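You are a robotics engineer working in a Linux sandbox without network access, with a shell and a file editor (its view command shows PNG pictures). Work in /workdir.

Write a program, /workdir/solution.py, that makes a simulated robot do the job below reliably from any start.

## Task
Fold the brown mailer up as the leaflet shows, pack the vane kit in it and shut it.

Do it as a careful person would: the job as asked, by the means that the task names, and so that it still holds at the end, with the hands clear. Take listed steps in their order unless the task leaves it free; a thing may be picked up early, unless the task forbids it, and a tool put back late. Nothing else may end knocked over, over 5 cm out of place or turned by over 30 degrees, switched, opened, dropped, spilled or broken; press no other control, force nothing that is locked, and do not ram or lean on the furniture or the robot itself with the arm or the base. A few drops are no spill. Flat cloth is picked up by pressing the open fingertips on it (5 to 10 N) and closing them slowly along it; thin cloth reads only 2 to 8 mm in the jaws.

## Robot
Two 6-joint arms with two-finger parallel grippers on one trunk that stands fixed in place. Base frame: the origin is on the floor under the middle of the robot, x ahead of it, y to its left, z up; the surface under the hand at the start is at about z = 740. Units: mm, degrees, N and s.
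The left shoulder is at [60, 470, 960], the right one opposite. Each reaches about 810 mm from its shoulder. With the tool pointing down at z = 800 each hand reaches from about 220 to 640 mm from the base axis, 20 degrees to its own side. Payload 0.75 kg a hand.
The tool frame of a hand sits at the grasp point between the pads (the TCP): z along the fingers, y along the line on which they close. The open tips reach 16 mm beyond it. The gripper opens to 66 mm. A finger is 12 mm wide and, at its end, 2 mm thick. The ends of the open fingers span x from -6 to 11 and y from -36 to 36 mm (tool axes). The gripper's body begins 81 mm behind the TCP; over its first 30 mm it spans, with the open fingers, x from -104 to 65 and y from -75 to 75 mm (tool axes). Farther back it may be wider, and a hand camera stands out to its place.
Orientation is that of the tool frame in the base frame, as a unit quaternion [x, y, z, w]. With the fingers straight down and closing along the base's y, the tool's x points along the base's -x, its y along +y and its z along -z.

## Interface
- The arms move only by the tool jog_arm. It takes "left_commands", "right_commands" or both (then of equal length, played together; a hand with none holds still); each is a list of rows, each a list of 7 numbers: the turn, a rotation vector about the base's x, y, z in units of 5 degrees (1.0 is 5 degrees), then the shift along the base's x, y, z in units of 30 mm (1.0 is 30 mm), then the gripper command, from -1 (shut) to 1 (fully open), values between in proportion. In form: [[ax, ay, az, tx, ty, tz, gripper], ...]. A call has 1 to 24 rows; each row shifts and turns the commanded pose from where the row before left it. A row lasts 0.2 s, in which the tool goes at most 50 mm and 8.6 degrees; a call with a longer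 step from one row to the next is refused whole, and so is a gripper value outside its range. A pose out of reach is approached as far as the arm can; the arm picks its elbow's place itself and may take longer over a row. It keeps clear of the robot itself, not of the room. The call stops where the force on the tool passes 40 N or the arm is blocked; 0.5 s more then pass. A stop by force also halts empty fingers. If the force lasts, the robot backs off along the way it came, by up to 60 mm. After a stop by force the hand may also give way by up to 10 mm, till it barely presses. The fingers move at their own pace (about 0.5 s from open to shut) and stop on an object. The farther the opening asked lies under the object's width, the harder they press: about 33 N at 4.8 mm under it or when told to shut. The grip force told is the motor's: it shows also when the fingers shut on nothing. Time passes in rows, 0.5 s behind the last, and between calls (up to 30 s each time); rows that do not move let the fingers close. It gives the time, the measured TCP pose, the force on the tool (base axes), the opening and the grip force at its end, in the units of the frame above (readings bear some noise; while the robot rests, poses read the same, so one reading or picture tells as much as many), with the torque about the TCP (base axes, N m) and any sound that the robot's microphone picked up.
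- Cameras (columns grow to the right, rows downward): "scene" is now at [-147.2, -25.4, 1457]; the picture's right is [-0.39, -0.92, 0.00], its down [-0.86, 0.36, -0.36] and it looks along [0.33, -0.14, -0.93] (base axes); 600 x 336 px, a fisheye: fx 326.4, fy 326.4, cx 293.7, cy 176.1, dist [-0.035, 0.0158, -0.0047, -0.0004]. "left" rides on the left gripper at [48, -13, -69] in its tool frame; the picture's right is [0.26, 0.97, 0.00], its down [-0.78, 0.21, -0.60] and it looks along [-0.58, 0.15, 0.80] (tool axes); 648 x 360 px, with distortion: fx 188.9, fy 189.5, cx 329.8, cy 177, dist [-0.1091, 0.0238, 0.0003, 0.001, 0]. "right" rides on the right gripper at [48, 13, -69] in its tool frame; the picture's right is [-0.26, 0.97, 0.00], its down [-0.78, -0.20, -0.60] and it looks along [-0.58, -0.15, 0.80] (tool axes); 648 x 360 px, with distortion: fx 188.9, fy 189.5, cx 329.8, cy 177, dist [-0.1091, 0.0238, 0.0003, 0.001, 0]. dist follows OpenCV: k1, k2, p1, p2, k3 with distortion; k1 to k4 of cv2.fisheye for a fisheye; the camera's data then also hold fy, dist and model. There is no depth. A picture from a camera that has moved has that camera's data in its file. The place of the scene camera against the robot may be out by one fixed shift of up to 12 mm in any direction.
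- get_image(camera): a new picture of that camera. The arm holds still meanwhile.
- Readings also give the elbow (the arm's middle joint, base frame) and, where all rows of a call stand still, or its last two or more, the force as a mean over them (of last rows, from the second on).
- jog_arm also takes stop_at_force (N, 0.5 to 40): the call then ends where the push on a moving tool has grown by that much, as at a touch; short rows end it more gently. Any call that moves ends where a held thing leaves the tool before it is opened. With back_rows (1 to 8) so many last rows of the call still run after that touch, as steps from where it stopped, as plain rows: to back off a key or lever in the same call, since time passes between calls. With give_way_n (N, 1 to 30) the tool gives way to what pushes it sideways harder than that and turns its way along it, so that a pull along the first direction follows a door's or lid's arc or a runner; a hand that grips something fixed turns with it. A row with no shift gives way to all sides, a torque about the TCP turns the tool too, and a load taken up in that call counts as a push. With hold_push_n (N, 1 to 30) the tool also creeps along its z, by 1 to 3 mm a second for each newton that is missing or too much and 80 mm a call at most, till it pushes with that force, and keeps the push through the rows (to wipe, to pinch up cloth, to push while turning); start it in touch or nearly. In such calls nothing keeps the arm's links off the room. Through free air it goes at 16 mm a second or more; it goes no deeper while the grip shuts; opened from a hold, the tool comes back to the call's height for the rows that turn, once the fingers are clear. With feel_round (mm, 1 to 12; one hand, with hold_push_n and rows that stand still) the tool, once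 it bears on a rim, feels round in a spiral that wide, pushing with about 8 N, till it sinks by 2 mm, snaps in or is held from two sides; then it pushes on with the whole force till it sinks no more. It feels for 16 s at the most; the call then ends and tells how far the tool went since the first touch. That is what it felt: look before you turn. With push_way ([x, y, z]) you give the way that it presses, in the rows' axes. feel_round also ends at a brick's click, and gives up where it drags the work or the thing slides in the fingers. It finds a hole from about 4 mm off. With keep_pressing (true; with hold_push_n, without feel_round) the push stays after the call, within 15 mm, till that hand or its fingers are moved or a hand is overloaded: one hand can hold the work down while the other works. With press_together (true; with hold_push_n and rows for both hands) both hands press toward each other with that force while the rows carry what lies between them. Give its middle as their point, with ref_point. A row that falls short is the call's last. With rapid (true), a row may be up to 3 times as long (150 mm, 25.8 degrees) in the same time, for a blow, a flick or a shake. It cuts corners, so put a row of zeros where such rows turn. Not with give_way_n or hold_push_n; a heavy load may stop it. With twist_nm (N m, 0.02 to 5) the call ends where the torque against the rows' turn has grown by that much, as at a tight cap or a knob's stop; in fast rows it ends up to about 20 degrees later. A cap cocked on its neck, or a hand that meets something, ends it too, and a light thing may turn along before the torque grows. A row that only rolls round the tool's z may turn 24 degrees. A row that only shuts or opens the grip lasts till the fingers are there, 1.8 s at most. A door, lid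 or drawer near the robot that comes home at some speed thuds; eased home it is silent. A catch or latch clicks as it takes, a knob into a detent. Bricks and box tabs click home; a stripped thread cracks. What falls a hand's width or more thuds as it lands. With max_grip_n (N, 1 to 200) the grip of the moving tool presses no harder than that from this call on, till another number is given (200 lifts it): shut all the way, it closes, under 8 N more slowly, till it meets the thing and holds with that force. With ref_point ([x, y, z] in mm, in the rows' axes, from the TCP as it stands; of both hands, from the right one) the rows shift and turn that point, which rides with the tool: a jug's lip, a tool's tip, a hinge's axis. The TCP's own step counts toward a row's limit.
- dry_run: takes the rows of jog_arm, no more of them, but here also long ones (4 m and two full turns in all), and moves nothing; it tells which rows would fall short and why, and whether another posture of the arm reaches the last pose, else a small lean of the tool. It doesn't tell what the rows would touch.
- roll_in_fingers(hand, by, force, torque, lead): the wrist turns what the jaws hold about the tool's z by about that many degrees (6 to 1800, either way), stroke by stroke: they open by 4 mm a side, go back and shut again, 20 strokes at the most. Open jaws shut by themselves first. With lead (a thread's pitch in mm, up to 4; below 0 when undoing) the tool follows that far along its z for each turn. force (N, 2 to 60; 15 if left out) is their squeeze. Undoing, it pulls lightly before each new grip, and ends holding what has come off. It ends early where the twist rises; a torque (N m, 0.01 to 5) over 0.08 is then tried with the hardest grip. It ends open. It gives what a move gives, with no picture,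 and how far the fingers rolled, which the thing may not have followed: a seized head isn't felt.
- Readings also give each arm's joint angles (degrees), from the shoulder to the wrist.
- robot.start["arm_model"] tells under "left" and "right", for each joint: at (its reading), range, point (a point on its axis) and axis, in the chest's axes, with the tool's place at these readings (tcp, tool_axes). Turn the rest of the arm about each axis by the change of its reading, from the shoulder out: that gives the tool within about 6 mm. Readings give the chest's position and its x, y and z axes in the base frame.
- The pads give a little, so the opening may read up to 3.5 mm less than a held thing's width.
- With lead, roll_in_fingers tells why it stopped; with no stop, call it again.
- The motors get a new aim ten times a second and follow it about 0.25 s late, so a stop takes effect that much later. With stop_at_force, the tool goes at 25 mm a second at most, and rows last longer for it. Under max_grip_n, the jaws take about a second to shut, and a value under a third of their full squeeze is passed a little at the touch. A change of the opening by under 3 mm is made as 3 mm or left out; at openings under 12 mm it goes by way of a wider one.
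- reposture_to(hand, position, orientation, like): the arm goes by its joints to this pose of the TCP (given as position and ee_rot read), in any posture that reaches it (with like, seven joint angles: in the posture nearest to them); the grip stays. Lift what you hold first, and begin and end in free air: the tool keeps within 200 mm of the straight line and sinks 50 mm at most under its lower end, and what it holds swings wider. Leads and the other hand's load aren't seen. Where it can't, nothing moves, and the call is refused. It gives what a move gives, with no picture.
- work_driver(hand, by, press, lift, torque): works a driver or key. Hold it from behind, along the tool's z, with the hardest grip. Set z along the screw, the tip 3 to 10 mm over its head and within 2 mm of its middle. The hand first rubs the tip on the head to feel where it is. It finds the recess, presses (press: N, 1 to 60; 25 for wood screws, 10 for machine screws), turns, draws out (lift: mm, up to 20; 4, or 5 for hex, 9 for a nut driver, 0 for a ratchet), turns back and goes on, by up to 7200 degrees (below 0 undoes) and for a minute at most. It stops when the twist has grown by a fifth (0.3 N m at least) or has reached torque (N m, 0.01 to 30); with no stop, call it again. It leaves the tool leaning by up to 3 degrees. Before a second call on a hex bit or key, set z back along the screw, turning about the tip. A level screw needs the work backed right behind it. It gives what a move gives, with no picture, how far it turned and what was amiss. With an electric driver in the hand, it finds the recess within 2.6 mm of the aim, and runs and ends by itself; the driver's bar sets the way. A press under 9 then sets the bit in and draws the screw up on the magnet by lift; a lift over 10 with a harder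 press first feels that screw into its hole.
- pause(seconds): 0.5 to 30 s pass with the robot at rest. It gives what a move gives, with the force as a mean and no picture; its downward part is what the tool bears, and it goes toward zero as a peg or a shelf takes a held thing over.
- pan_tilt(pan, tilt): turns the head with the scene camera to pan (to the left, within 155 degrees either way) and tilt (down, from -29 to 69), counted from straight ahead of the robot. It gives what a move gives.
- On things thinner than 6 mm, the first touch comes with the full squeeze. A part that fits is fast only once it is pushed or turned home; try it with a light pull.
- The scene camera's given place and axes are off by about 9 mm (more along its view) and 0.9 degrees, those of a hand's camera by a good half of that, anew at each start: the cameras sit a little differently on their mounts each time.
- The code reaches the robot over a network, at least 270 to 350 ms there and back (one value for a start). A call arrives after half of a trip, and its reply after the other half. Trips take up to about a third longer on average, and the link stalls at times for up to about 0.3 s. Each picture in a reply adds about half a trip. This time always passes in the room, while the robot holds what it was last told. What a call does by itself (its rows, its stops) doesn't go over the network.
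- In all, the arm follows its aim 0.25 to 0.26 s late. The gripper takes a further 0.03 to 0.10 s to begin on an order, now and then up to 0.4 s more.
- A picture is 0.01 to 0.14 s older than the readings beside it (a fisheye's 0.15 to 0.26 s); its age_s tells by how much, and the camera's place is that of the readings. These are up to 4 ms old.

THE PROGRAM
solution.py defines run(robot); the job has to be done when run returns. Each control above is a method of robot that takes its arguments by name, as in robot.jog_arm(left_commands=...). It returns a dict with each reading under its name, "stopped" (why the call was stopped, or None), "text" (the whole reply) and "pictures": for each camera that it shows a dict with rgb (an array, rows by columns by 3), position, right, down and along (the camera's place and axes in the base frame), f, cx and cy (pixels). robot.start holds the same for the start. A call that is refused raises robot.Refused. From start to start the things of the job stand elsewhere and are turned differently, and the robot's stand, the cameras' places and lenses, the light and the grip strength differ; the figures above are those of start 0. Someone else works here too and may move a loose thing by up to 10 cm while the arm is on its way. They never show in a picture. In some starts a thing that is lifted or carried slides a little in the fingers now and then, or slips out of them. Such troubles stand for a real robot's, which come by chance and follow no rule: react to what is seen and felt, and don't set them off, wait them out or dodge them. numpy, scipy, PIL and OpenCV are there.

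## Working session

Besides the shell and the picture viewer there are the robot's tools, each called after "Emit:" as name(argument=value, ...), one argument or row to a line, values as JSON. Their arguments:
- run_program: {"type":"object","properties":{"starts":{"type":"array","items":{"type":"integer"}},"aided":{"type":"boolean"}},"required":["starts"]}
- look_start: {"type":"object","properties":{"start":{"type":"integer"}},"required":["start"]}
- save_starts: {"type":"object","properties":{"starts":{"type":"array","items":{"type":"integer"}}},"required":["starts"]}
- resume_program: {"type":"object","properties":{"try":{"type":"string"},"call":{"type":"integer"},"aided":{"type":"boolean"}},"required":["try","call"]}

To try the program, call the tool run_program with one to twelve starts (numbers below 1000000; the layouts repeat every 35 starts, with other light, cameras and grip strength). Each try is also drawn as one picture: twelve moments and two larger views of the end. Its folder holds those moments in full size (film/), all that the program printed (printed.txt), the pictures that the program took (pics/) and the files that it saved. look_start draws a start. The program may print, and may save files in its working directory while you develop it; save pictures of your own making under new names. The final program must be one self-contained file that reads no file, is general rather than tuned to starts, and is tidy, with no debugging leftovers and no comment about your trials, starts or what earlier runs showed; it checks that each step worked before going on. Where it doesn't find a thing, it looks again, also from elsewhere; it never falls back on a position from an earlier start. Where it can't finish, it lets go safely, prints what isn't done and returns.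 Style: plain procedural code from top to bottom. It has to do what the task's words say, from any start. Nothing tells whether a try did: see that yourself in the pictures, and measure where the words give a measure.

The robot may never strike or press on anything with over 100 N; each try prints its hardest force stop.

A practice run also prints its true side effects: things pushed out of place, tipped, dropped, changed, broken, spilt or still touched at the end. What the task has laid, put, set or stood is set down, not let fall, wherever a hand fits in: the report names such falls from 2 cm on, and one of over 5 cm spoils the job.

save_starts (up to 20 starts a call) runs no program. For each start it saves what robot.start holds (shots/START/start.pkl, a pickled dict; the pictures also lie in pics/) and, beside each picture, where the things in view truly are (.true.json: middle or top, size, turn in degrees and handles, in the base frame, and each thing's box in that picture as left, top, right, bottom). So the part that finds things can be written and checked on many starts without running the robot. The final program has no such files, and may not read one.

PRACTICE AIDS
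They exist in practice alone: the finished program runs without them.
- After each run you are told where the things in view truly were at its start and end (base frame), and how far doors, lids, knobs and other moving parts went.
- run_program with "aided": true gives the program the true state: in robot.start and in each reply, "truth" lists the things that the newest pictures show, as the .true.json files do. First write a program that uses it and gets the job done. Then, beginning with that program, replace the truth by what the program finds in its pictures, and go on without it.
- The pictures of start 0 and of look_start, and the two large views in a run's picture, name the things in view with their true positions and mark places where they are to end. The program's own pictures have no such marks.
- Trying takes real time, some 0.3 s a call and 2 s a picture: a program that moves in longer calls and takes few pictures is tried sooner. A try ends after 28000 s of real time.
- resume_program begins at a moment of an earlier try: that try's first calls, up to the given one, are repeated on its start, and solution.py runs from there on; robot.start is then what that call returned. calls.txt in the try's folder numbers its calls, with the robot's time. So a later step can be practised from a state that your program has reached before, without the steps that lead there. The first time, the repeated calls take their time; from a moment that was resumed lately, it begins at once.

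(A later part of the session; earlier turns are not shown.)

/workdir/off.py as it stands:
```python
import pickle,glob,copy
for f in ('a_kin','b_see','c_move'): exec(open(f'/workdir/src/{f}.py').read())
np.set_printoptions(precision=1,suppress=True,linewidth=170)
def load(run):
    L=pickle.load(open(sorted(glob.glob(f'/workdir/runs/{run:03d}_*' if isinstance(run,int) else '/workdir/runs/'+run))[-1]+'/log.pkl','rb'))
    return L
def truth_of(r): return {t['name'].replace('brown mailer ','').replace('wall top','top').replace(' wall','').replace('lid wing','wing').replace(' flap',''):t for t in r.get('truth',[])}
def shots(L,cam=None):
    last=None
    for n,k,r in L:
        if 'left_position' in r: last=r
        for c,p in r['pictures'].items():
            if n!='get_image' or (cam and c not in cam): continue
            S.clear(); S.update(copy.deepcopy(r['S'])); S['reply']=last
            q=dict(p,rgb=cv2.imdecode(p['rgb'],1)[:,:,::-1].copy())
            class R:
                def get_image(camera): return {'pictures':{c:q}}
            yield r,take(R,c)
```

Emit:
run_program(
  starts=[37,38,39,40,41,42],
  aided=true,
)

```text
start 37: the program ran to its end; ended at 983 s after 456 calls; force stops 0; side effects: none; picture: runs/075_start37/film.png
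truly, at the start (base frame, mm): brown mailer middle [334.0, 81.0, 741.0], turned -107.0 degrees; vane kit middle [323.0, -170.0, 753.0], turned -27.0 degrees; brown mailer inside top [338.0, 80.0, 743.0], turned -107.0 degrees; brown mailer left outer wall middle [367.0, 191.0, 741.0], turned to -0.0 degrees (shut 90.0, open 0.0); brown mailer left wall top middle [376.0, 220.0, 741.0], turned to 0.0 degrees (shut 90.0, open 0.0); brown mailer left inner wall middle [384.0, 248.0, 741.0], turned to 0.0 degrees (shut 90.0, open 0.0); brown mailer left front ear middle [291.0, 207.0, 741.0], turned to -0.0 degrees (shut 90.0, open 0.0); brown mailer left back ear middle [439.0, 162.0, 741.0], turned to 0.0 degrees (shut 90.0, open 0.0); brown mailer right inner wall middle [284.0, -86.0, 741.0], turned to 0.0 degrees (shut 90.0, open 0.0); brown mailer right wall top middle [293.0, -58.0, 741.0], turned to 0.0 degrees (shut 90.0, open 0.0); brown mailer right outer wall middle [301.0, -29.0, 741.0], turned to -0.0 degrees (shut 90.0, open 0.0); brown mailer front wall middle [259.0, 104.0, 741.0], turned to 0.0 degrees (shut 90.0, open 0.0); brown mailer back wall middle [410.0, 58.0, 741.0], turned to -0.0 degrees (shut 90.0, open 0.0); brown mailer right front ear middle [229.0, 0.0, 741.0], turned to -0.0 degrees (shut 90.0, open 0.0); brown mailer left lid wing middle [512.0, 128.0, 741.0], turned to 0.0 degrees (shut 90.0, open 0.0); brown mailer right back ear middle [378.0, -44.0, 741.0], turned to 0.0 degrees (shut 90.0, open 0.0)
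truly, at the end (base frame, mm): brown mailer middle [384.0, 3.0, 741.0], turned -89.0 degrees; vane kit middle [385.0, -4.0, 756.0], turned -93.0 degrees; brown mailer left wall top middle [383.0, 89.0, 795.0], turned to 87.2 degrees (shut 90.0, open 0.0); brown mailer right wall top middle [386.0, -82.0, 795.0], turned to 86.2 degrees (shut 90.0, open 0.0); brown mailer left outer wall middle [383.0, 92.0, 768.0], turned to 89.5 degrees (shut 90.0, open 0.0); brown mailer right front ear middle [356.0, -82.0, 767.0], turned to 89.4 degrees (shut 90.0, open 0.0); brown mailer right outer wall middle [386.0, -85.0, 768.0], turned to 89.5 degrees (shut 90.0, open 0.0); brown mailer left lid wing middle [383.0, 80.0, 773.0], turned to 91.2 degrees (shut 90.0, open 0.0); brown mailer right inner wall middle [386.0, -78.0, 769.0], turned to 93.0 degrees (shut 90.0, open 0.0); brown mailer right lid wing middle [386.0, -73.0, 773.0], turned to 91.2 degrees (shut 90.0, open 0.0); brown mailer right back ear middle [415.0, -81.0, 766.0], turned to 89.5 degrees (shut 90.0, open 0.0); brown mailer lid middle [385.0, 3.0, 792.0], turned to 91.3 degrees (shut 90.0, open 0.0); leaflet middle [657.0, 202.0, 873.0], turned -74.0 degrees; brown mailer front wall middle [331.0, 2.0, 768.0], turned to 89.2 degrees (shut 90.0, open 0.0); brown mailer tuck flap middle [334.0, 2.0, 767.0], turned to 88.2 degrees (shut 90.0, open 0.0); brown mailer back wall middle [436.0, 4.0, 768.0], turned to 91.3 degrees (shut 90.0, open 0.0)
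truly, parts that move: brown mailer left outer wall turns from 90 (shut) to 0 (open) degrees: -0 at the start, -0.1 to 90.5 on the way, 89.5 at the end; brown mailer left wall top turns from 90 (shut) to 0 (open) degrees: 0 at the start, -0.2 to 95.6 on the way, 87.2 at the end; brown mailer left inner wall turns from 90 (shut) to 0 (open) degrees: 0 at the start, 0 to 109.1 on the way, 92 at the end; brown mailer left front ear turns from 90 (shut) to 0 (open) degrees: -0 at the start, -44.3 to 172 on the way, 89.4 at the end; brown mailer left back ear turns from 90 (shut) to 0 (open) degrees: 0 at the start, -28.4 to 172 on the way, 90.1 at the end; brown mailer right inner wall turns from 90 (shut) to 0 (open) degrees: 0 at the start, 0 to 108.9 on the way, 93 at the end; brown mailer right wall top turns from 90 (shut) to 0 (open) degrees: 0 at the start, 0 to 99.5 on the way, 86.2 at the end; brown mailer right outer wall turns from 90 (shut) to 0 (open) degrees: -0 at the start, -0 to 90.5 on the way, 89.5 at the end
[219] fold_ears: the left front ear is not in the jaws
The mailer is folded, packed and shut.

start 38: the program ran to its end; ended at 1483 s after 680 calls; force stops 2, the hardest at 42 N; side effects: none; picture: runs/075_start38/film.png
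truly, at the start (base frame, mm): brown mailer middle [278.0, -43.0, 741.0], turned 29.0 degrees; vane kit middle [269.0, -212.0, 753.0], turned -155.0 degrees; brown mailer inside top [276.0, -40.0, 743.0], turned 29.0 degrees; brown mailer right outer wall middle [379.0, 13.0, 741.0], turned to -0.0 degrees (shut 90.0, open 0.0); brown mailer right wall top middle [405.0, 27.0, 741.0], turned to 0.0 degrees (shut 90.0, open 0.0); brown mailer right back ear middle [334.0, 77.0, 741.0], turned to 0.0 degrees (shut 90.0, open 0.0); brown mailer right inner wall middle [430.0, 42.0, 741.0], turned to 0.0 degrees (shut 90.0, open 0.0); brown mailer right front ear middle [410.0, -58.0, 741.0], turned to -0.0 degrees (shut 90.0, open 0.0); brown mailer back wall middle [240.0, 26.0, 741.0], turned to -0.0 degrees (shut 90.0, open 0.0); brown mailer right lid wing middle [285.0, 141.0, 741.0], turned to 0.0 degrees (shut 90.0, open 0.0); brown mailer front wall middle [317.0, -112.0, 741.0], turned to 0.0 degrees (shut 90.0, open 0.0); brown mailer lid middle [202.0, 93.0, 741.0], turned to -0.0 degrees (shut 90.0, open 0.0); brown mailer tuck flap middle [166.0, 157.0, 741.0], turned to -0.0 degrees (shut 90.0, open 0.0); brown mailer left front ear middle [222.0, -164.0, 741.0], turned to -0.0 degrees (shut 90.0, open 0.0); parts bin middle [780.0, -460.0, 802.0], turned -88.0 degrees; leaflet middle [734.0, -7.0, 873.0], turned -98.0 degrees
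truly, at the end (base frame, mm): brown mailer middle [322.0, 26.0, 741.0], turned -129.0 degrees; vane kit middle [302.0, 16.0, 756.0], turned -125.0 degrees; brown mailer inside top [325.0, 23.0, 743.0], turned -129.0 degrees; brown mailer left lid wing middle [400.0, 65.0, 847.0], turned to 82.1 degrees (shut 90.0, open 0.0); brown mailer left wall top middle [376.0, 92.0, 794.0], turned to 94.6 degrees (shut 90.0, open 0.0); brown mailer right lid wing middle [301.0, -56.0, 847.0], turned to 91.1 degrees (shut 90.0, open 0.0); brown mailer left outer wall middle [378.0, 94.0, 768.0], turned to 89.5 degrees (shut 90.0, open 0.0); brown mailer left inner wall middle [373.0, 89.0, 768.0], turned to 84.6 degrees (shut 90.0, open 0.0); brown mailer tuck flap middle [351.0, 2.0, 909.0], turned to 56.3 degrees (shut 90.0, open 0.0); brown mailer front wall middle [281.0, 59.0, 768.0], turned to 90.1 degrees (shut 90.0, open 0.0); brown mailer right back ear middle [292.0, -59.0, 767.0], turned to 89.4 degrees (shut 90.0, open 0.0); brown mailer lid middle [365.0, -9.0, 845.0], turned to -1.5 degrees (shut 90.0, open 0.0); brown mailer right wall top middle [268.0, -41.0, 795.0], turned to 86.0 degrees (shut 90.0, open 0.0); brown mailer right outer wall middle [266.0, -43.0, 768.0], turned to 89.5 degrees (shut 90.0, open 0.0); brown mailer right inner wall middle [271.0, -38.0, 769.0], turned to 93.2 degrees (shut 90.0, open 0.0); brown mailer right front ear middle [245.0, -22.0, 766.0], turned to 89.4 degrees (shut 90.0, open 0.0)
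truly, parts that move: brown mailer right outer wall turns from 90 (shut) to 0 (open) degrees: -0 at the start, -0.1 to 90.5 on the way, 89.5 at the end; brown mailer right wall top turns from 90 (shut) to 0 (open) degrees: 0 at the start, -0.3 to 99.3 on the way, 86 at the end; brown mailer right back ear turns from 90 (shut) to 0 (open) degrees: 0 at the start, -24.3 to 172 on the way, 89.4 at the end; brown mailer right inner wall turns from 90 (shut) to 0 (open) degrees: 0 at the start, 0 to 109.4 on the way, 93.2 at the end; brown mailer right front ear turns from 90 (shut) to 0 (open) degrees: -0 at the start, -27.8 to 172 on the way, 89.4 at the end; brown mailer back wall turns from 90 (shut) to 0 (open) degrees: -0 at the start, -0.1 to 145.4 on the way, 90.4 at the end; brown mailer right lid wing turns from 90 (shut) to 0 (open) degrees: 0 at the start, -10.9 to 172 on the way, 91.1 at the end; brown mailer front wall turns from 90 (shut) to 0 (open) degrees: 0 at the start, 0 to 148.2 on the way, 90.1 at the end
[433] shut_lid: the tuck flap does not go in
[480] shut_lid: the tuck flap does not go in
[526] shut_lid: stopped in row 2 (right hand): the force on the tool passed its limit 
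[575] shut_lid: the tuck flap does not go in
[623] shut_lid: the tuck flap does not go in
[670] shut_lid: stopped in row 2 (right hand): the force on the tool passed its limit 
Stopped: stopped in row 2 (right hand): the force on the tool passed its limit at 42 N (the readings are from after the stop); the commanded pose is now the measured one. Not done: shutting the lid.

start 39: the program ran to its end; ended at 1009 s after 472 calls; force stops 0; side effects: none; picture: runs/075_start39/film.png
truly, at the start (base frame, mm): brown mailer middle [290.0, 194.0, 741.0], turned -100.0 degrees; vane kit middle [450.0, -21.0, 753.0], turned 47.0 degrees; brown mailer inside top [294.0, 193.0, 743.0], turned -100.0 degrees; brown mailer right back ear middle [348.0, 75.0, 741.0], turned to 0.0 degrees (shut 90.0, open 0.0); brown mailer right inner wall middle [261.0, 22.0, 741.0], turned to 0.0 degrees (shut 90.0, open 0.0); brown mailer right wall top middle [265.0, 51.0, 741.0], turned to 0.0 degrees (shut 90.0, open 0.0); brown mailer right lid wing middle [429.0, 73.0, 741.0], turned to 0.0 degrees (shut 90.0, open 0.0); brown mailer right outer wall middle [270.0, 81.0, 741.0], turned to -0.0 degrees (shut 90.0, open 0.0); brown mailer left inner wall middle [319.0, 366.0, 741.0], turned to 0.0 degrees (shut 90.0, open 0.0); brown mailer left wall top middle [314.0, 337.0, 741.0], turned to 0.0 degrees (shut 90.0, open 0.0); brown mailer left outer wall middle [309.0, 307.0, 741.0], turned to -0.0 degrees (shut 90.0, open 0.0); brown mailer left back ear middle [384.0, 287.0, 741.0], turned to 0.0 degrees (shut 90.0, open 0.0); brown mailer back wall middle [368.0, 181.0, 741.0], turned to -0.0 degrees (shut 90.0, open 0.0); brown mailer lid middle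 [444.0, 168.0, 741.0], turned to -0.0 degrees (shut 90.0, open 0.0); brown mailer left front ear middle [231.0, 313.0, 741.0], turned to -0.0 degrees (shut 90.0, open 0.0); brown mailer left lid wing middle [461.0, 262.0, 741.0], turned to 0.0 degrees (shut 90.0, open 0.0)
truly, at the end (base frame, mm): brown mailer middle [376.0, -6.0, 741.0], turned -90.0 degrees; vane kit middle [379.0, -12.0, 756.0], turned 84.0 degrees; brown mailer right wall top middle [377.0, -92.0, 795.0], turned to 86.9 degrees (shut 90.0, open 0.0); brown mailer left wall top middle [376.0, 79.0, 795.0], turned to 86.4 degrees (shut 90.0, open 0.0); brown mailer right front ear middle [347.0, -92.0, 767.0], turned to 89.4 degrees (shut 90.0, open 0.0); brown mailer right outer wall middle [377.0, -95.0, 768.0], turned to 89.5 degrees (shut 90.0, open 0.0); brown mailer left outer wall middle [376.0, 82.0, 768.0], turned to 89.5 degrees (shut 90.0, open 0.0); brown mailer right inner wall middle [377.0, -88.0, 769.0], turned to 92.3 degrees (shut 90.0, open 0.0); brown mailer right lid wing middle [377.0, -83.0, 773.0], turned to 91.4 degrees (shut 90.0, open 0.0); brown mailer left lid wing middle [377.0, 70.0, 773.0], turned to 91.7 degrees (shut 90.0, open 0.0); brown mailer right back ear middle [406.0, -92.0, 766.0], turned to 89.5 degrees (shut 90.0, open 0.0); brown mailer lid middle [377.0, -6.0, 792.0], turned to 91.3 degrees (shut 90.0, open 0.0); brown mailer front wall middle [324.0, -7.0, 768.0], turned to 89.2 degrees (shut 90.0, open 0.0); brown mailer tuck flap middle [327.0, -7.0, 767.0], turned to 88.3 degrees (shut 90.0, open 0.0); brown mailer back wall middle [428.0, -6.0, 768.0], turned to 91.3 degrees (shut 90.0, open 0.0); leaflet middle [728.0, 204.0, 873.0], turned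 -85.0 degrees
truly, parts that move: brown mailer right back ear turns from 90 (shut) to 0 (open) degrees: 0 at the start, -25.2 to 172 on the way, 89.5 at the end; brown mailer right inner wall turns from 90 (shut) to 0 (open) degrees: 0 at the start, 0 to 107.3 on the way, 92.3 at the end; brown mailer right wall top turns from 90 (shut) to 0 (open) degrees: 0 at the start, 0 to 99.4 on the way, 86.9 at the end; brown mailer right lid wing turns from 90 (shut) to 0 (open) degrees: 0 at the start, -12.5 to 172 on the way, 91.4 at the end; brown mailer right outer wall turns from 90 (shut) to 0 (open) degrees: -0 at the start, -0 to 90.5 on the way, 89.5 at the end; brown mailer left inner wall turns from 90 (shut) to 0 (open) degrees: 0 at the start, 0 to 110.4 on the way, 92.8 at the end; brown mailer left wall top turns from 90 (shut) to 0 (open) degrees: 0 at the start, -0.2 to 98.2 on the way, 86.4 at the end; brown mailer left outer wall turns from 90 (shut) to 0 (open) degrees: -0 at the start, -0.1 to 90.5 on the way, 89.5 at the end
[183] raise_back: it found no way there; nothing moved
The mailer is folded, packed and shut.

start 40: the program ran to its end; ended at 975 s after 472 calls; force stops 1, the hardest at 40 N; side effects: none; picture: runs/075_start40/film.png
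truly, at the start (base frame, mm): brown mailer middle [296.0, 237.0, 741.0], turned -97.0 degrees; vane kit middle [292.0, -147.0, 753.0], turned -160.0 degrees; brown mailer inside top [300.0, 237.0, 743.0], turned -97.0 degrees; brown mailer right inner wall middle [274.0, 64.0, 741.0], turned to 0.0 degrees (shut 90.0, open 0.0); brown mailer right back ear middle [359.0, 120.0, 741.0], turned to 0.0 degrees (shut 90.0, open 0.0); brown mailer right wall top middle [278.0, 93.0, 741.0], turned to 0.0 degrees (shut 90.0, open 0.0); brown mailer right outer wall middle [282.0, 123.0, 741.0], turned to -0.0 degrees (shut 90.0, open 0.0); brown mailer right lid wing middle [440.0, 121.0, 741.0], turned to 0.0 degrees (shut 90.0, open 0.0); brown mailer left back ear middle [387.0, 334.0, 741.0], turned to 0.0 degrees (shut 90.0, open 0.0); brown mailer left wall top middle [315.0, 381.0, 741.0], turned to 0.0 degrees (shut 90.0, open 0.0); brown mailer left inner wall middle [319.0, 410.0, 741.0], turned to 0.0 degrees (shut 90.0, open 0.0); brown mailer left outer wall middle [311.0, 351.0, 741.0], turned to -0.0 degrees (shut 90.0, open 0.0); brown mailer back wall middle [375.0, 227.0, 741.0], turned to -0.0 degrees (shut 90.0, open 0.0); brown mailer left lid wing middle [465.0, 312.0, 741.0], turned to 0.0 degrees (shut 90.0, open 0.0); brown mailer lid middle [452.0, 217.0, 741.0], turned to -0.0 degrees (shut 90.0, open 0.0); brown mailer left front ear middle [233.0, 354.0, 741.0], turned to -0.0 degrees (shut 90.0, open 0.0)
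truly, at the end (base frame, mm): brown mailer middle [384.0, -6.0, 741.0], turned -87.0 degrees; vane kit middle [385.0, -6.0, 756.0], turned -91.0 degrees; brown mailer right wall top middle [389.0, -91.0, 794.0], turned to 89.4 degrees (shut 90.0, open 0.0); brown mailer left wall top middle [379.0, 79.0, 795.0], turned to 87.0 degrees (shut 90.0, open 0.0); brown mailer right front ear middle [359.0, -93.0, 767.0], turned to 89.4 degrees (shut 90.0, open 0.0); brown mailer right outer wall middle [389.0, -94.0, 768.0], turned to 89.5 degrees (shut 90.0, open 0.0); brown mailer right inner wall middle [389.0, -87.0, 768.0], turned to 89.8 degrees (shut 90.0, open 0.0); brown mailer right lid wing middle [389.0, -83.0, 773.0], turned to 91.1 degrees (shut 90.0, open 0.0); brown mailer right back ear middle [418.0, -89.0, 766.0], turned to 89.5 degrees (shut 90.0, open 0.0); brown mailer left outer wall middle [379.0, 82.0, 768.0], turned to 89.5 degrees (shut 90.0, open 0.0); brown mailer left lid wing middle [380.0, 71.0, 773.0], turned to 90.9 degrees (shut 90.0, open 0.0); brown mailer lid middle [384.0, -6.0, 792.0], turned to 91.3 degrees (shut 90.0, open 0.0); brown mailer front wall middle [331.0, -9.0, 768.0], turned to 89.2 degrees (shut 90.0, open 0.0); brown mailer tuck flap middle [334.0, -9.0, 767.0], turned to 88.2 degrees (shut 90.0, open 0.0); brown mailer back wall middle [436.0, -3.0, 768.0], turned to 91.3 degrees (shut 90.0, open 0.0)
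truly, parts that move: brown mailer right inner wall turns from 90 (shut) to 0 (open) degrees: 0 at the start, 0 to 107.7 on the way, 89.8 at the end; brown mailer right back ear turns from 90 (shut) to 0 (open) degrees: 0 at the start, -21.7 to 172 on the way, 89.5 at the end; brown mailer right wall top turns from 90 (shut) to 0 (open) degrees: 0 at the start, 0 to 99.4 on the way, 89.4 at the end; brown mailer right outer wall turns from 90 (shut) to 0 (open) degrees: -0 at the start, -0 to 90.4 on the way, 89.5 at the end; brown mailer right lid wing turns from 90 (shut) to 0 (open) degrees: 0 at the start, -11.8 to 172 on the way, 91.1 at the end; brown mailer left back ear turns from 90 (shut) to 0 (open) degrees: 0 at the start, -22.7 to 172 on the way, 90.1 at the end; brown mailer left wall top turns from 90 (shut) to 0 (open) degrees: 0 at the start, -0.3 to 94.2 on the way, 87 at the end; brown mailer left inner wall turns from 90 (shut) to 0 (open) degrees: 0 at the start, 0 to 109.9 on the way, 92.2 at the end
[51] get_ready: stopped in row 4 (left hand): the force on the tool passed its limit a
The mailer is folded, packed and shut.

start 41: the program ran to its end; ended at 1029 s after 470 calls; force stops 0; side effects: none; picture: runs/075_start41/film.png
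truly, at the start (base frame, mm): brown mailer middle [320.0, 171.0, 741.0], turned -94.0 degrees; vane kit middle [383.0, -142.0, 753.0], turned -114.0 degrees; brown mailer inside top [324.0, 171.0, 743.0], turned -94.0 degrees; brown mailer left back ear middle [405.0, 274.0, 741.0], turned to 0.0 degrees (shut 90.0, open 0.0); brown mailer left outer wall middle [328.0, 286.0, 741.0], turned to -0.0 degrees (shut 90.0, open 0.0); brown mailer left wall top middle [330.0, 316.0, 741.0], turned to 0.0 degrees (shut 90.0, open 0.0); brown mailer left lid wing middle [484.0, 257.0, 741.0], turned to 0.0 degrees (shut 90.0, open 0.0); brown mailer back wall middle [399.0, 166.0, 741.0], turned to -0.0 degrees (shut 90.0, open 0.0); brown mailer left inner wall middle [332.0, 345.0, 741.0], turned to 0.0 degrees (shut 90.0, open 0.0); brown mailer lid middle [477.0, 161.0, 741.0], turned to -0.0 degrees (shut 90.0, open 0.0); brown mailer left front ear middle [250.0, 284.0, 741.0], turned to -0.0 degrees (shut 90.0, open 0.0); brown mailer front wall middle [242.0, 176.0, 741.0], turned to 0.0 degrees (shut 90.0, open 0.0); brown mailer right inner wall middle [309.0, -3.0, 741.0], turned to 0.0 degrees (shut 90.0, open 0.0); brown mailer right wall top middle [311.0, 27.0, 741.0], turned to 0.0 degrees (shut 90.0, open 0.0); brown mailer tuck flap middle [550.0, 156.0, 741.0], turned to -0.0 degrees (shut 90.0, open 0.0); brown mailer right back ear middle [391.0, 59.0, 741.0], turned to 0.0 degrees (shut 90.0, open 0.0)
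truly, at the end (base frame, mm): brown mailer middle [387.0, -8.0, 741.0], turned -85.0 degrees; brown mailer right wall top middle [394.0, -93.0, 795.0], turned to 86.1 degrees (shut 90.0, open 0.0); brown mailer left wall top middle [380.0, 76.0, 795.0], turned to 87.9 degrees (shut 90.0, open 0.0); brown mailer right inner wall middle [394.0, -90.0, 769.0], turned to 93.1 degrees (shut 90.0, open 0.0); brown mailer left outer wall middle [380.0, 80.0, 768.0], turned to 89.5 degrees (shut 90.0, open 0.0); brown mailer lid middle [388.0, -8.0, 792.0], turned to 91.5 degrees (shut 90.0, open 0.0); brown mailer front wall middle [335.0, -13.0, 768.0], turned to 89.3 degrees (shut 90.0, open 0.0)
truly, parts that move: brown mailer left back ear turns from 90 (shut) to 0 (open) degrees: 0 at the start, -29.8 to 172 on the way, 90.1 at the end; brown mailer left outer wall turns from 90 (shut) to 0 (open) degrees: -0 at the start, -0.1 to 90.5 on the way, 89.5 at the end; brown mailer left wall top turns from 90 (shut) to 0 (open) degrees: 0 at the start, -0.2 to 97.4 on the way, 87.9 at the end; brown mailer left lid wing turns from 90 (shut) to 0 (open) degrees: 0 at the start, -0.4 to 172 on the way, 91.6 at the end; brown mailer back wall turns from 90 (shut) to 0 (open) degrees: -0 at the start, -0.1 to 146.4 on the way, 91.2 at the end; brown mailer left inner wall turns from 90 (shut) to 0 (open) degrees: 0 at the start, 0 to 109.5 on the way, 91.3 at the end; brown mailer lid turns from 90 (shut) to 0 (open) degrees: -0 at the start, -39.8 to 91.5 on the way, 91.5 at the end; brown mailer left front ear turns from 90 (shut) to 0 (open) degrees: -0 at the start, -33.8 to 172 on the way, 89.4 at the end
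[437] shut_lid: the lid has sprung open
The mailer is folded, packed and shut.

start 42: the program ran to its end; ended at 988 s after 456 calls; force stops 0; side effects: none; picture: runs/075_start42/film.png
truly, at the start (base frame, mm): brown mailer middle [339.0, 241.0, 741.0], turned -85.0 degrees; vane kit middle [461.0, -55.0, 753.0], turned -118.0 degrees; brown mailer inside top [343.0, 241.0, 743.0], turned -85.0 degrees; brown mailer left outer wall middle [329.0, 355.0, 741.0], turned to -0.0 degrees (shut 90.0, open 0.0); brown mailer left wall top middle [327.0, 385.0, 741.0], turned to 0.0 degrees (shut 90.0, open 0.0); brown mailer left front ear middle [253.0, 342.0, 741.0], turned to -0.0 degrees (shut 90.0, open 0.0); brown mailer left back ear middle [407.0, 354.0, 741.0], turned to 0.0 degrees (shut 90.0, open 0.0); brown mailer left inner wall middle [325.0, 414.0, 741.0], turned to 0.0 degrees (shut 90.0, open 0.0); brown mailer front wall middle [260.0, 235.0, 741.0], turned to -0.0 degrees (shut 90.0, open 0.0); brown mailer back wall middle [417.0, 247.0, 741.0], turned to -0.0 degrees (shut 90.0, open 0.0); brown mailer left lid wing middle [488.0, 349.0, 741.0], turned to 0.0 degrees (shut 90.0, open 0.0); brown mailer lid middle [495.0, 253.0, 741.0], turned to -0.0 degrees (shut 90.0, open 0.0); brown mailer right inner wall middle [352.0, 67.0, 741.0], turned to 0.0 degrees (shut 90.0, open 0.0); brown mailer right outer wall middle [348.0, 126.0, 741.0], turned to -0.0 degrees (shut 90.0, open 0.0); brown mailer right wall top middle [350.0, 96.0, 741.0], turned to 0.0 degrees (shut 90.0, open 0.0); brown mailer right front ear middle [270.0, 127.0, 741.0], turned to -0.0 degrees (shut 90.0, open 0.0)
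truly, at the end (base frame, mm): brown mailer middle [383.0, 5.0, 741.0], turned -89.0 degrees; vane kit middle [383.0, 2.0, 756.0], turned -98.0 degrees; brown mailer right wall top middle [385.0, -81.0, 795.0], turned to 86.7 degrees (shut 90.0, open 0.0); brown mailer left wall top middle [381.0, 90.0, 795.0], turned to 86.9 degrees (shut 90.0, open 0.0); brown mailer right front ear middle [355.0, -81.0, 767.0], turned to 89.4 degrees (shut 90.0, open 0.0); brown mailer right outer wall middle [385.0, -84.0, 768.0], turned to 89.5 degrees (shut 90.0, open 0.0); brown mailer left outer wall middle [380.0, 93.0, 768.0], turned to 89.5 degrees (shut 90.0, open 0.0); brown mailer right inner wall middle [385.0, -77.0, 769.0], turned to 92.6 degrees (shut 90.0, open 0.0); brown mailer right lid wing middle [385.0, -72.0, 773.0], turned to 91.6 degrees (shut 90.0, open 0.0); brown mailer left inner wall middle [381.0, 86.0, 769.0], turned to 92.3 degrees (shut 90.0, open 0.0); brown mailer left lid wing middle [381.0, 81.0, 773.0], turned to 91.5 degrees (shut 90.0, open 0.0); brown mailer right back ear middle [414.0, -80.0, 766.0], turned to 89.5 degrees (shut 90.0, open 0.0); brown mailer lid middle [383.0, 5.0, 792.0], turned to 91.4 degrees (shut 90.0, open 0.0); brown mailer front wall middle [330.0, 3.0, 768.0], turned to 89.3 degrees (shut 90.0, open 0.0); brown mailer tuck flap middle [333.0, 3.0, 767.0], turned to 88.1 degrees (shut 90.0, open 0.0); brown mailer back wall middle [435.0, 6.0, 768.0], turned to 91.2 degrees (shut 90.0, open 0.0)
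truly, parts that move: brown mailer left outer wall turns from 90 (shut) to 0 (open) degrees: -0 at the start, -0.1 to 90.5 on the way, 89.5 at the end; brown mailer left wall top turns from 90 (shut) to 0 (open) degrees: 0 at the start, -0.2 to 95.9 on the way, 86.9 at the end; brown mailer left front ear turns from 90 (shut) to 0 (open) degrees: -0 at the start, -27.8 to 172 on the way, 89.4 at the end; brown mailer left back ear turns from 90 (shut) to 0 (open) degrees: 0 at the start, -20.5 to 172 on the way, 90.1 at the end; brown mailer left inner wall turns from 90 (shut) to 0 (open) degrees: 0 at the start, 0 to 109.2 on the way, 92.3 at the end; brown mailer front wall turns from 90 (shut) to 0 (open) degrees: -0 at the start, -0 to 148.1 on the way, 89.3 at the end; brown mailer back wall turns from 90 (shut) to 0 (open) degrees: -0 at the start, -0.1 to 143.7 on the way, 91.2 at the end; brown mailer left lid wing turns from 90 (shut) to 0 (open) degrees: 0 at the start, -2.6 to 172 on the way, 91.5 at the end
The mailer is folded, packed and shut.
```

```bash
cd /workdir && cp -r src src_v4 && python3 sm.py 75 | cut -c1-210
```

```text
== 075_start37
0 get_ready ->  M350,-5,-146 s0.20
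79 raise_front -> F90 B36 lfe-18 rfe-22 M372,-11,-91 
147 raise_back -> B87 lbe-13 rbe-11 M376,-11,-91 
176 fold_ears right -> rfe90 rbe91 M384,-8,-90 
199 fold_ears left [219 the left front ear is not in the jaws] -> lfe45 lbe90 M395,-27,-102 
229 fold_ears left -> B84 lfe90 M376,0,-91 
255 roll_side left (277 click, click) -> B88 lo90 lt80 li99 M378,3,-92 
287 seat_tabs left -> lt87 li92 M377,6,-92 
295 roll_side right (321 click, click) -> ro90 rt81 ri98 M376,5,-93 
330 seat_tabs right -> rt86 ri93 M375,4,-93 
337 pack_kit ->  M380,2,-90 
368 fold_wing right -> rw91 M383,5,-90 
383 fold_wing left -> lw91 M384,3,-89 
400 shut_lid -> B91 L91 T88 M384,3,-89 
456 end 982.7
== 075_start38
0 get_ready ->  M347,1,-145 s0.03
111 raise_front -> F88 B34 lfe-13 rfe-13 M378,-14,-90 
179 raise_back -> B85 lbe-12 rbe-8 M381,-14,-92 
209 fold_ears right -> rfe91 rbe91 M388,-10,-89 
231 fold_ears left -> lfe91 lbe92 M376,-6,-91 
256 roll_side left (278 click, click) -> lo90 lt80 li99 M374,-7,-90 
287 seat_tabs left -> lt88 li91 M373,-3,-89 
295 roll_side right (317 click, click) -> B89 ro90 rt81 ri98 M374,-3,-90 
326 seat_tabs right -> rt87 ri93 M373,-6,-90 
334 pack_kit ->  M375,4,-86 
362 fold_wing right -> rw92 M378,5,-87 
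377 fold_wing left -> lw90 M379,2,-86 
395 shut_lid [433 the tuck flap does not go in] -> T61 lt95 li84 lw83 M348,49,-116 
443 shut_lid [480 the tuck flap does not go in] -> T56 lw89 M342,36,-122 
490 shut_lid !526:lower_lid:11:stopped in row 2 (righ [526 stopped in row 2 (right hand): the force on the tool] !527:draw_back:12:stopped in row 2 (righ -> T61 lw82 M334,22,-124 
537 shut_lid [575 the tuck flap does not go in] ->  M343,48,-124 
585 shut_lid [623 the tuck flap does not go in] -> T56 lw90 M340,34,-123 
633 shut_lid !670:lower_lid:11:stopped in row 2 (righ [670 stopped in row 2 (right hand): the force on the tool] -> lw82 M322,26,-129 
680 end 1483.0
== 075_start39
0 get_ready ->  M343,-13,-144 s0.03
87 raise_front -> F90 B34 lfe-17 rfe-17 M378,-15,-91 
156 raise_back [183 it found no way there; nothing moved] -> B86 lbe-12 rbe-8 M376,-15,-91 
192 raise_back ->  M377,-13,-92 
217 fold_ears right -> rfe90 rbe92 M381,-10,-90 
239 fold_ears left -> lfe92 lbe92 M385,-14,-92 
263 roll_side left (285 click, click) -> lo90 lt80 li99 M385,-13,-93 
294 seat_tabs left -> lt87 li93 M385,-13,-92 
303 roll_side right (325 click, click) -> ro90 rt81 ri98 M385,-14,-93 
334 seat_tabs right -> rt87 ri92 M384,-15,-93 
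342 pack_kit ->  M390,-21,-89 
373 fold_wing right -> rw92 M393,-21,-89 
388 fold_wing left -> lw92 M394,-24,-89 
406 shut_lid -> B91 L91 T88 M376,-6,-90 s0.58
471 end 1008.9
== 075_start40
0 get_ready !51:slide:4:stopped in row 4 (left [51 stopped in row 4 (left hand): the force on the tool ] ->  M300,223,-98 s0.04
58 get_ready ->  M344,-2,-143 
131 raise_front -> F89 B37 lfe-14 rfe-16 M368,-14,-91 
200 raise_back -> B85 lbe-10 rbe-7 M375,-10,-93 
230 fold_ears right -> rfe90 rbe91 M380,-8,-91 
252 fold_ears left -> lfe91 lbe91 M383,-11,-93 
276 roll_side left -> lo90 lt74 li105 M373,2,-90 
309 seat_tabs left (313 click, click) -> B88 lt87 li92 M372,4,-90 
317 roll_side right -> ro90 rt79 ri100 M372,3,-91 
350 seat_tabs right (354 click, click) -> rt90 ri89 M372,0,-91 
358 pack_kit ->  M379,-6,-86 
386 fold_wing right -> rw91 M382,-4,-87 
401 fold_wing left -> lw91 M384,-6,-87 
418 shut_lid -> B91 L91 T88 M384,-6,-87 
472 end 974.5
== 075_start41
0 get_ready ->  M342,-8,-142 s0.06
97 raise_front -> F89 B35 lfe-16 rfe-16 M377,-11,-91 
166 raise_back -> B86 lbe-14 rbe-9 M380,-11,-91 
194 fold_ears right -> rfe90 rbe91 M387,-10,-90 
216 fold_ears left -> lfe90 lbe90 M374,-5,-90 
241 roll_side left -> lo90 lt76 li103 M375,-5,-89 
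274 seat_tabs left (278 click, click) -> lt86 li94 M374,-2,-89 
282 roll_side right (304 click, click) -> B89 ro90 rt80 ri99 M374,-2,-90 
313 seat_tabs right -> rt87 ri93 M373,-4,-90 
321 pack_kit ->  M382,-9,-84 
349 fold_wing right -> rw92 M386,-4,-85 
366 fold_wing left -> lw92 M388,-7,-85 
384 shut_lid [437 the lid has sprung open] -> L91 T88 M387,-8,-85 
439 shut_lid ->  M387,-8,-85 
470 end 1028.8
== 075_start42
0 get_ready ->  M350,5,-143 s0.05
97 raise_front -> F88 B34 lfe-13 rfe-13 M378,1,-90 
168 raise_back -> B85 lbe-8 rbe-5 M377,2,-90 
198 fold_ears right -> rfe90 rbe90 M382,3,-88 
222 fold_ears left -> lfe90 lbe92 M387,2,-90 
246 roll_side left (267 click, click) -> lo90 lt81 li98 M390,3,-90 
276 seat_tabs left -> lt87 li92 M389,4,-90 
284 roll_side right (308 click, click) -> B89 ro90 rt81 ri98 M390,4,-90 
317 seat_tabs right -> rt87 ri92 M388,1,-90 
326 pack_kit ->  M397,-6,-83 
355 fold_wing right -> rw92 M402,-4,-84 
370 fold_wing left -> lw92 M406,-5,-83 
387 shut_lid -> L91 T88 M383,5,-89 
456 end 987.9
```

View /workdir/runs/075_start37/film.png

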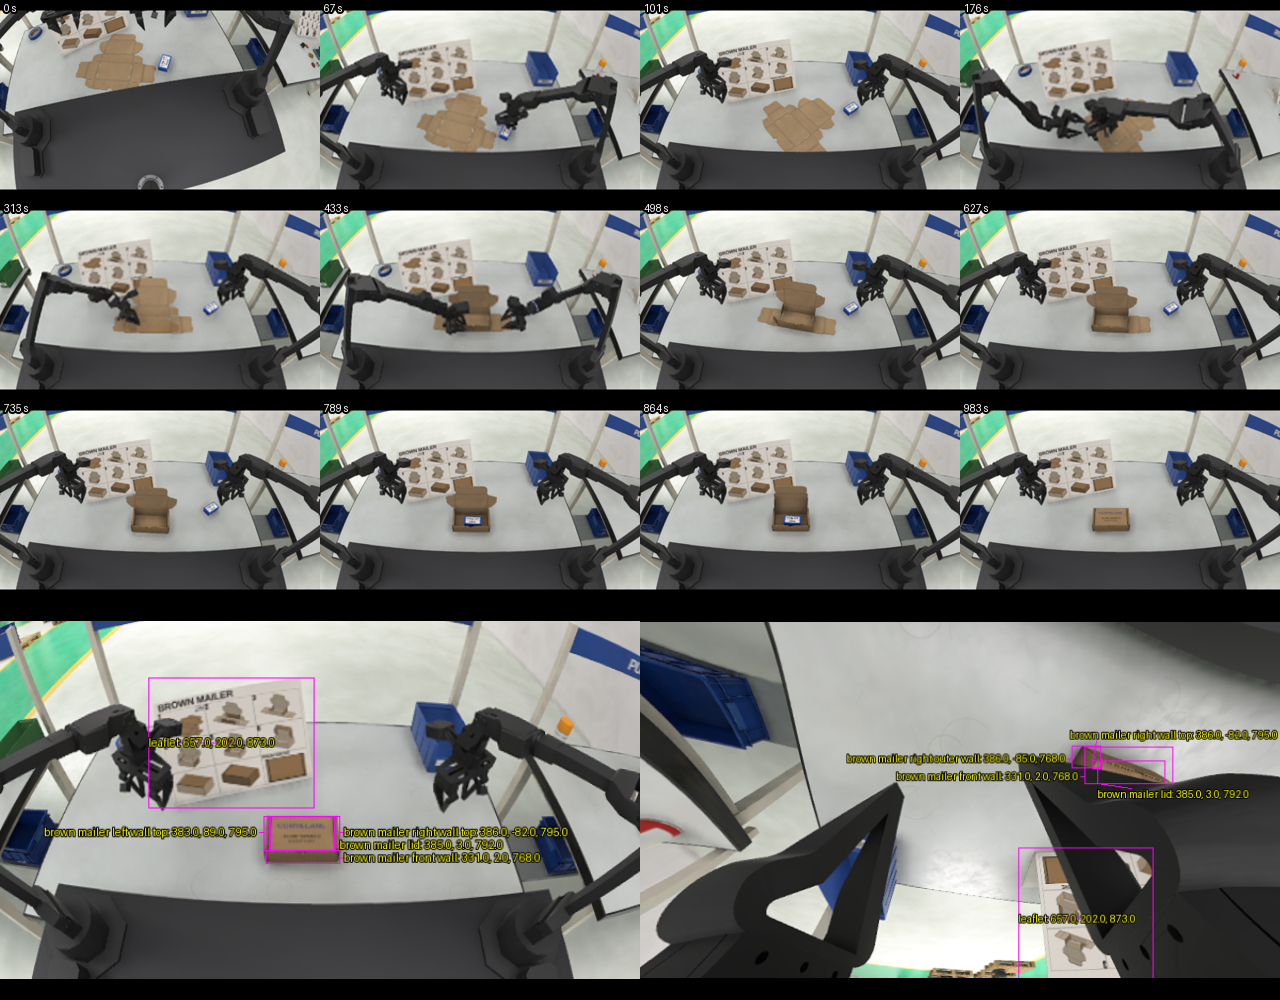

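```bash
cd /workdir && python3 sm.py 74_38 2>/dev/null | head -0; python3 sm.py 75_38 384 434 L,T,lw,rw,lt | cut -c1-165 | grep -v "go_home\|wait"
```

```text
== 075_start38
384 fold_wing:14 settle:8 L0 T0 lt88 lw-1 rw92 M378,5,-87 r[-12 54 142] lag[0 0 -1] F[7 -6 0] w36.7 
385 fold_wing:15 L0 T0 lt88 lw-1 rw92 M378,5,-87 r[-13 54 143] lag[-1 0 0] F[5 -6 1] w1.8 
386 fold_wing:17 L0 T0 lt88 lw-1 rw92 M378,5,-87 r[-13 54 143] lag[-1 0 0] F[-3 4 15] w1.8 
387 fold_flap:4 travel:13 L0 T0 lt88 lw-1 rw92 M378,5,-87 l[-138 119 157] lag[1 1 2] F[-2 -6 1] w46.1 
388 fold_flap:5 look:4 L0 T0 lt88 lw-1 rw92 M378,5,-87 left est[376.8 5.5 -86.7] L1 T-1 lt84 lw-2 rw92 0.92
389 fold_wing:21 fold_flap:7 L0 T0 lt88 lw-1 rw92 M378,5,-87 l[-99 99 114] lag[1 1 2] F[0 0 1] w46.1 
390 fold_wing:21 fold_flap:8 L0 T0 lt88 lw94 rw92 M379,5,-86 l[-82 49 108] lag[-2 2 -4] F[0 4 -3] w40.0 
391 fold_wing:21 fold_flap:10 L1 T0 lt88 lw172 rw92 M379,2,-86/1 l[-63 56 110] lag[-5 3 -2] F[-11 -6 3] w4.0 
392 fold_wing:21 fold_flap:14 L0 T0 lt88 lw90 rw92 M379,2,-86/1 l[-101 50 120] lag[1 3 -4] F[3 4 -3] w40.3 
393 fold_wing:21 fold_flap:15 L0 T0 lt88 lw90 rw92 M379,2,-86/1 l[-133 49 138] lag[1 2 -3] F[3 4 -4] w40.3 
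394 fold_wing:23 L-0 T0 lt88 lw90 rw92 M379,2,-86 r[-12 57 143] lag[0 1 0] F[5 -5 0] w29.9 
395 fold_wing:24 L-0 T0 lt88 lw90 rw92 M379,2,-86 r[28 56 217] lag[0 0 -6] F[-4 7 -1] w29.9 >shut_lid ()
398 shut_lid:1 survey:6 L-0 T0 lt88 lw90 rw92 M379,2,-86 scene est[378.1 4.3 -86. ] L1 T-2 lt84 lw92 rw91 0.97 0.97
399 is_shut:4 travel:13 L-0 T0 lt88 lw90 rw92 M379,2,-86 r[214 3 165] lag[-1 3 5] F[-1 1 2] w65.9 
400 shut_lid:3 is_shut:5 L-0 T0 lt88 lw90 rw92 M379,2,-86 r[214 0 73] lag[-1 0 3] F[-1 0 3] w65.9 
401 shut_lid:3 is_shut:6 L-0 T0 lt88 lw90 rw92 M379,2,-86 right est[379.6 6. -86. ] L-0 T1 lt84 lw92 rw91 0.96 0.96
404 steady:5 travel:13 L-0 T0 lt88 lw90 rw92 M379,2,-86 l[-118 -4 102] lag[0 1 2] F[0 2 1] w60.1 
405 steady:6 look:4 L-0 T0 lt88 lw90 rw92 M379,2,-86 left est[379.6 4.3 -86.3] L-0 T1 lt84 lw92 rw91 0.96
406 shut_lid:5 steady:7 L-0 T0 lt88 lw90 rw92 M379,2,-86 l[-84 -6 74] lag[-1 -1 1] F[-2 -2 3] w60.1 
407 steady:9 press:2 L-0 T0 lt88 lw90 rw92 M379,2,-86 l[-83 -6 70] lag[0 -1 -1] F[-1 -4 2] w60.1 
408 steady:9 press:3 L-0 T0 lt88 lw90 rw92 M379,2,-86 l[-83 -4 61] lag[0 1 0] F[-1 -2 13] w60.1 
409 steady:9 press:8 L-0 T0 lt88 lw90 rw92 M379,2,-86 l[-83 -3 61] lag[0 2 0] F[-1 -1 18] w60.1 
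410 bend_tuck:3 travel:13 L-0 T0 lt88 lw90 rw92 M379,2,-86 r[-19 51 227] lag[0 -2 -4] F[6 -6 -2] w43.9 
411 bend_tuck:4 look:4 L-0 T0 lt88 lw90 rw92 M379,2,-86 right est[378.6 2.9 -86. ] L-1 T1 lt84 lw92 rw91 0.90
412 shut_lid:7 bend_tuck:6 L-0 T0 lt88 lw90 rw92 M379,2,-86 r[-20 54 172] lag[-1 1 -3] F[7 -6 -2] w34.9 
413 bend_tuck:7 settle:8 L-0 T0 lt88 lw90 rw92 M379,2,-86 r[-19 53 164] lag[0 -1 -11] F[-7 8 1] w34.9 
414 bend_tuck:7 settle:8 L-0 T0 lt88 lw90 rw92 M379,2,-86 r[-18 53 168] lag[1 -1 -7] F[-4 2 0] w34.9 
415 shut_lid:7 bend_tuck:8 L-1 T0 lt90 lw90 rw92 M378,1,-87/1 r[-17 52 170] lag[2 -2 -5] F[4 -6 -6] w1.8 
416 shut_lid:7 bend_tuck:10 L-31 T116 lt91 lw90 rw92 M388,7,-85 r[-25 110 138] lag[-6 -3 15] F[1 -2 9] w1.8 
418 shut_lid:7 bend_tuck:15 L-6 T70 lt93 lw90 rw92 M388,7,-85 r[-23 59 160] lag[-4 2 -2] F[-8 4 0] w1.8 
419 shut_lid:7 bend_tuck:16 L-13 T69 lt93 lw90 rw92 M388,7,-85 r[-23 58 166] lag[-4 1 4] F[-4 1 -2] w23.8 
420 shut_lid:7 bend_tuck:17 L-13 T69 lt93 lw90 rw92 M388,7,-85 r[-24 19 184] lag[-5 1 4] F[-5 2 -2] w23.8 
421 lower_lid:2 travel:13 L-13 T69 lt94 lw90 rw92 M388,7,-85 r[-16 23 210] lag[-1 1 3] F[-5 5 2] w65.5 
422 lower_lid:3 look:4 L-13 T69 lt94 lw90 rw92 M388,7,-85 right est[385.3 8.1 -84.7] L-13 T70 lt84 lw92 rw91 0.93
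423 shut_lid:11 lower_lid:5 L-13 T69 lt94 lw90 rw92 M388,7,-85 r[-17 54 129] lag[-2 0 -1] F[4 -4 0] w65.5 
424 shut_lid:11 lower_lid:8 L13 T69 lt96 lw96 rw92 M378,5,-88 r[-11 -8 128] lag[4 26 21] F[-2 13 11] w65.9 
425 lower_lid:9 settle:8 L14 T69 lt96 lw96 rw92 M378,5,-88 r[-11 -9 125] lag[4 25 18] F[0 17 18] w66.2 
426 lower_lid:9 settle:8 L15 T67 lt96 lw98 rw92 M352,13,-105 r[-14 -26 113] lag[1 7 7] F[-2 18 21] w66.2 
427 shut_lid:11 lower_lid:11 L-0 T91 lt96 lw90 rw92 M352,13,-105 r[-7 -8 108] lag[8 13 7] F[9 3 14] w56.9 
428 shut_lid:11 lower_lid:11 L-0 T98 lt96 lw90 rw92 M352,13,-105 r[-6 -7 104] lag[9 9 7] F[-4 22 3] w52.9 
429 shut_lid:11 lower_lid:11 L3 T101 lt96 lw90 rw92 M352,13,-105 r[-8 -8 102] lag[7 6 9] F[-2 17 6] w51.1 
430 shut_lid:11 lower_lid:11 L10 T108 lt96 lw93 rw92 M351,13,-105 r[-11 -10 98] lag[4 9 16] F[-3 19 8] w48.6 
431 shut_lid:11 lower_lid:11 L14 T110 lt96 lw96 rw92 M350,13,-105 r[-12 -13 96] lag[3 10 21] F[-7 22 11] w47.5 
432 shut_lid:11 lower_lid:11 L15 T115 lt96 lw97 rw92 M349,12,-105 r[-13 -11 95] lag[2 14 28] F[4 17 23] w47.2 
433 shut_lid:11 lower_lid:13 L-5 T111 lt96 lw90 rw92 M346,12,-107 r[-2 -10 84] lag[13 11 -17] F[2 7 0] w53.3 TROUBLE the tuck flap does not go in
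434 draw_back:12 L-6 T112 lt94 lw90 rw92 M342,14,-106 l[-75 -17 59] lag[5 -9 -2] F[1 -6 3] w63.7 
```

```bash
cd /workdir && python3 - <<'E'
from off import *
ims=[]
for s in (38,37):
    L=load(f'075_start{s}')
    got=[]
    for n,k,r in L:
        if n=='get_image' and any('shut_lid' in w for w in r['where']) and r['where'][-1].startswith('look') and len(got)<3 and 'bring_back' not in ' '.join(r['where']):
            got.append(cv2.imdecode(list(r['pictures'].values())[0]['rgb'],1))
    ims.append(np.vstack([got[0],got[2]]))
cv2.imwrite('v/m.png',np.hstack(ims))
E
for s in 37 39 40 41 42; do python3 sm.py 75_$s 380 470 L,T,lw,lt | grep "press:8\|press:3\|bend_tuck:10\|lower_lid:8\|lower_lid:11" | cut -c1-130 | awk 'NR<=4 || /lower_lid:11/{l=$0; if(NR<=4)print} END{print l}'; done
```

```text
414 steady:9 press:3 L-1 T0 lt87 lw91 M384,3,-89 l[-82 -5 62] lag[1 0 1] F[-1 -3 13] w59.8 
415 steady:9 press:8 L-1 T0 lt87 lw91 M384,3,-89 l[-82 -3 62] lag[1 2 1] F[-1 -2 18] w59.8 
421 shut_lid:7 bend_tuck:10 L-42 T126 lt87 lw91 M384,3,-89 r[-20 114 127] lag[-1 2 4] F[6 -5 3] w2.2 
429 shut_lid:11 lower_lid:8 L42 T75 lt87 lw94 M384,3,-89 r[-16 -30 111] lag[-1 3 4] F[2 2 4] w66.0 
437 shut_lid:11 lower_lid:11 L75 T115 lt87 lw91 M384,3,-89 r[-16 -28 65] lag[-1 -3 -2] F[-3 1 5] w36.8 
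430 steady:9 press:3 L-0 T0 lt86 lw92 M374,-6,-91 l[-82 -5 61] lag[1 0 0] F[-2 -2 12] w59.8 
431 steady:9 press:8 L-0 T0 lt86 lw92 M374,-6,-91 l[-82 -4 60] lag[1 1 -1] F[-2 -3 17] w59.8 
436 shut_lid:7 bend_tuck:10 L-42 T126 lt86 lw92 M376,-6,-90 r[-18 116 128] lag[1 4 5] F[9 -4 5] w2.0 
444 shut_lid:11 lower_lid:8 L46 T75 lt86 lw92 M376,-6,-90 r[-14 -32 106] lag[1 2 -1] F[1 2 5] w66.0 
452 shut_lid:11 lower_lid:11 L77 T108 lt86 lw92 M376,-6,-90 r[-19 -30 64] lag[-4 -5 -3] F[-3 0 4] w36.7 
432 steady:9 press:3 L-0 T0 lt87 lw91 M384,-6,-87 l[-81 -5 61] lag[2 0 0] F[-2 -1 13] w60.1 
433 steady:9 press:8 L-0 T0 lt87 lw91 M384,-6,-87 l[-81 -5 60] lag[2 0 -1] F[-2 -4 18] w60.1 
438 shut_lid:7 bend_tuck:10 L-41 T125 lt87 lw91 M384,-6,-87 r[-20 113 129] lag[-1 0 7] F[4 -3 5] w1.7 
446 shut_lid:11 lower_lid:8 L42 T75 lt87 lw97 M384,-6,-87 r[-15 -30 109] lag[0 4 3] F[1 2 4] w66.0 
453 shut_lid:11 lower_lid:11 L73 T109 lt87 lw91 M384,-6,-87 r[-17 -30 69] lag[-2 -5 2] F[-1 0 3] w37.6 
398 steady:9 press:3 L0 T0 lt86 lw92 M388,-7,-85 l[-82 -3 61] lag[1 2 0] F[-2 -2 14] w59.8 
399 steady:9 press:8 L0 T0 lt86 lw92 M388,-7,-85 l[-82 -2 61] lag[1 3 0] F[-1 -1 16] w59.8 
404 shut_lid:7 bend_tuck:10 L-38 T123 lt86 lw92 M391,-6,-83 r[-20 110 130] lag[-1 -2 7] F[3 -3 6] w1.9 
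412 shut_lid:11 lower_lid:8 L40 T73 lt89 lw93 M389,-8,-84 r[-13 -30 110] lag[2 3 3] F[-1 3 4] w65.9 
419 shut_lid:11 lower_lid:11 L70 T123 lt89 lw92 M387,-8,-85 r[-17 -28 68] lag[-2 -3 2] F[-4 3 2] w35.9 
413 steady:9 press:3 L-0 T0 lt87 lw92 M381,5,-90 l[-83 -6 61] lag[0 -1 0] F[-3 -3 11] w60.0 
414 steady:9 press:8 L-0 T0 lt87 lw92 M381,5,-90 l[-82 -6 61] lag[1 -1 0] F[-2 -3 18] w60.0 
420 shut_lid:7 bend_tuck:10 L-38 T123 lt87 lw92 M382,5,-89 r[-20 112 129] lag[-1 0 6] F[6 -5 5] w2.2 
428 shut_lid:11 lower_lid:8 L40 T73 lt87 lw92 M383,5,-89 r[-15 -30 109] lag[0 4 2] F[-1 3 4] w65.8 
435 shut_lid:11 lower_lid:11 L71 T111 lt87 lw92 M383,5,-89 r[-16 -30 68] lag[-1 -5 1] F[-5 -1 4] w37.2 
```

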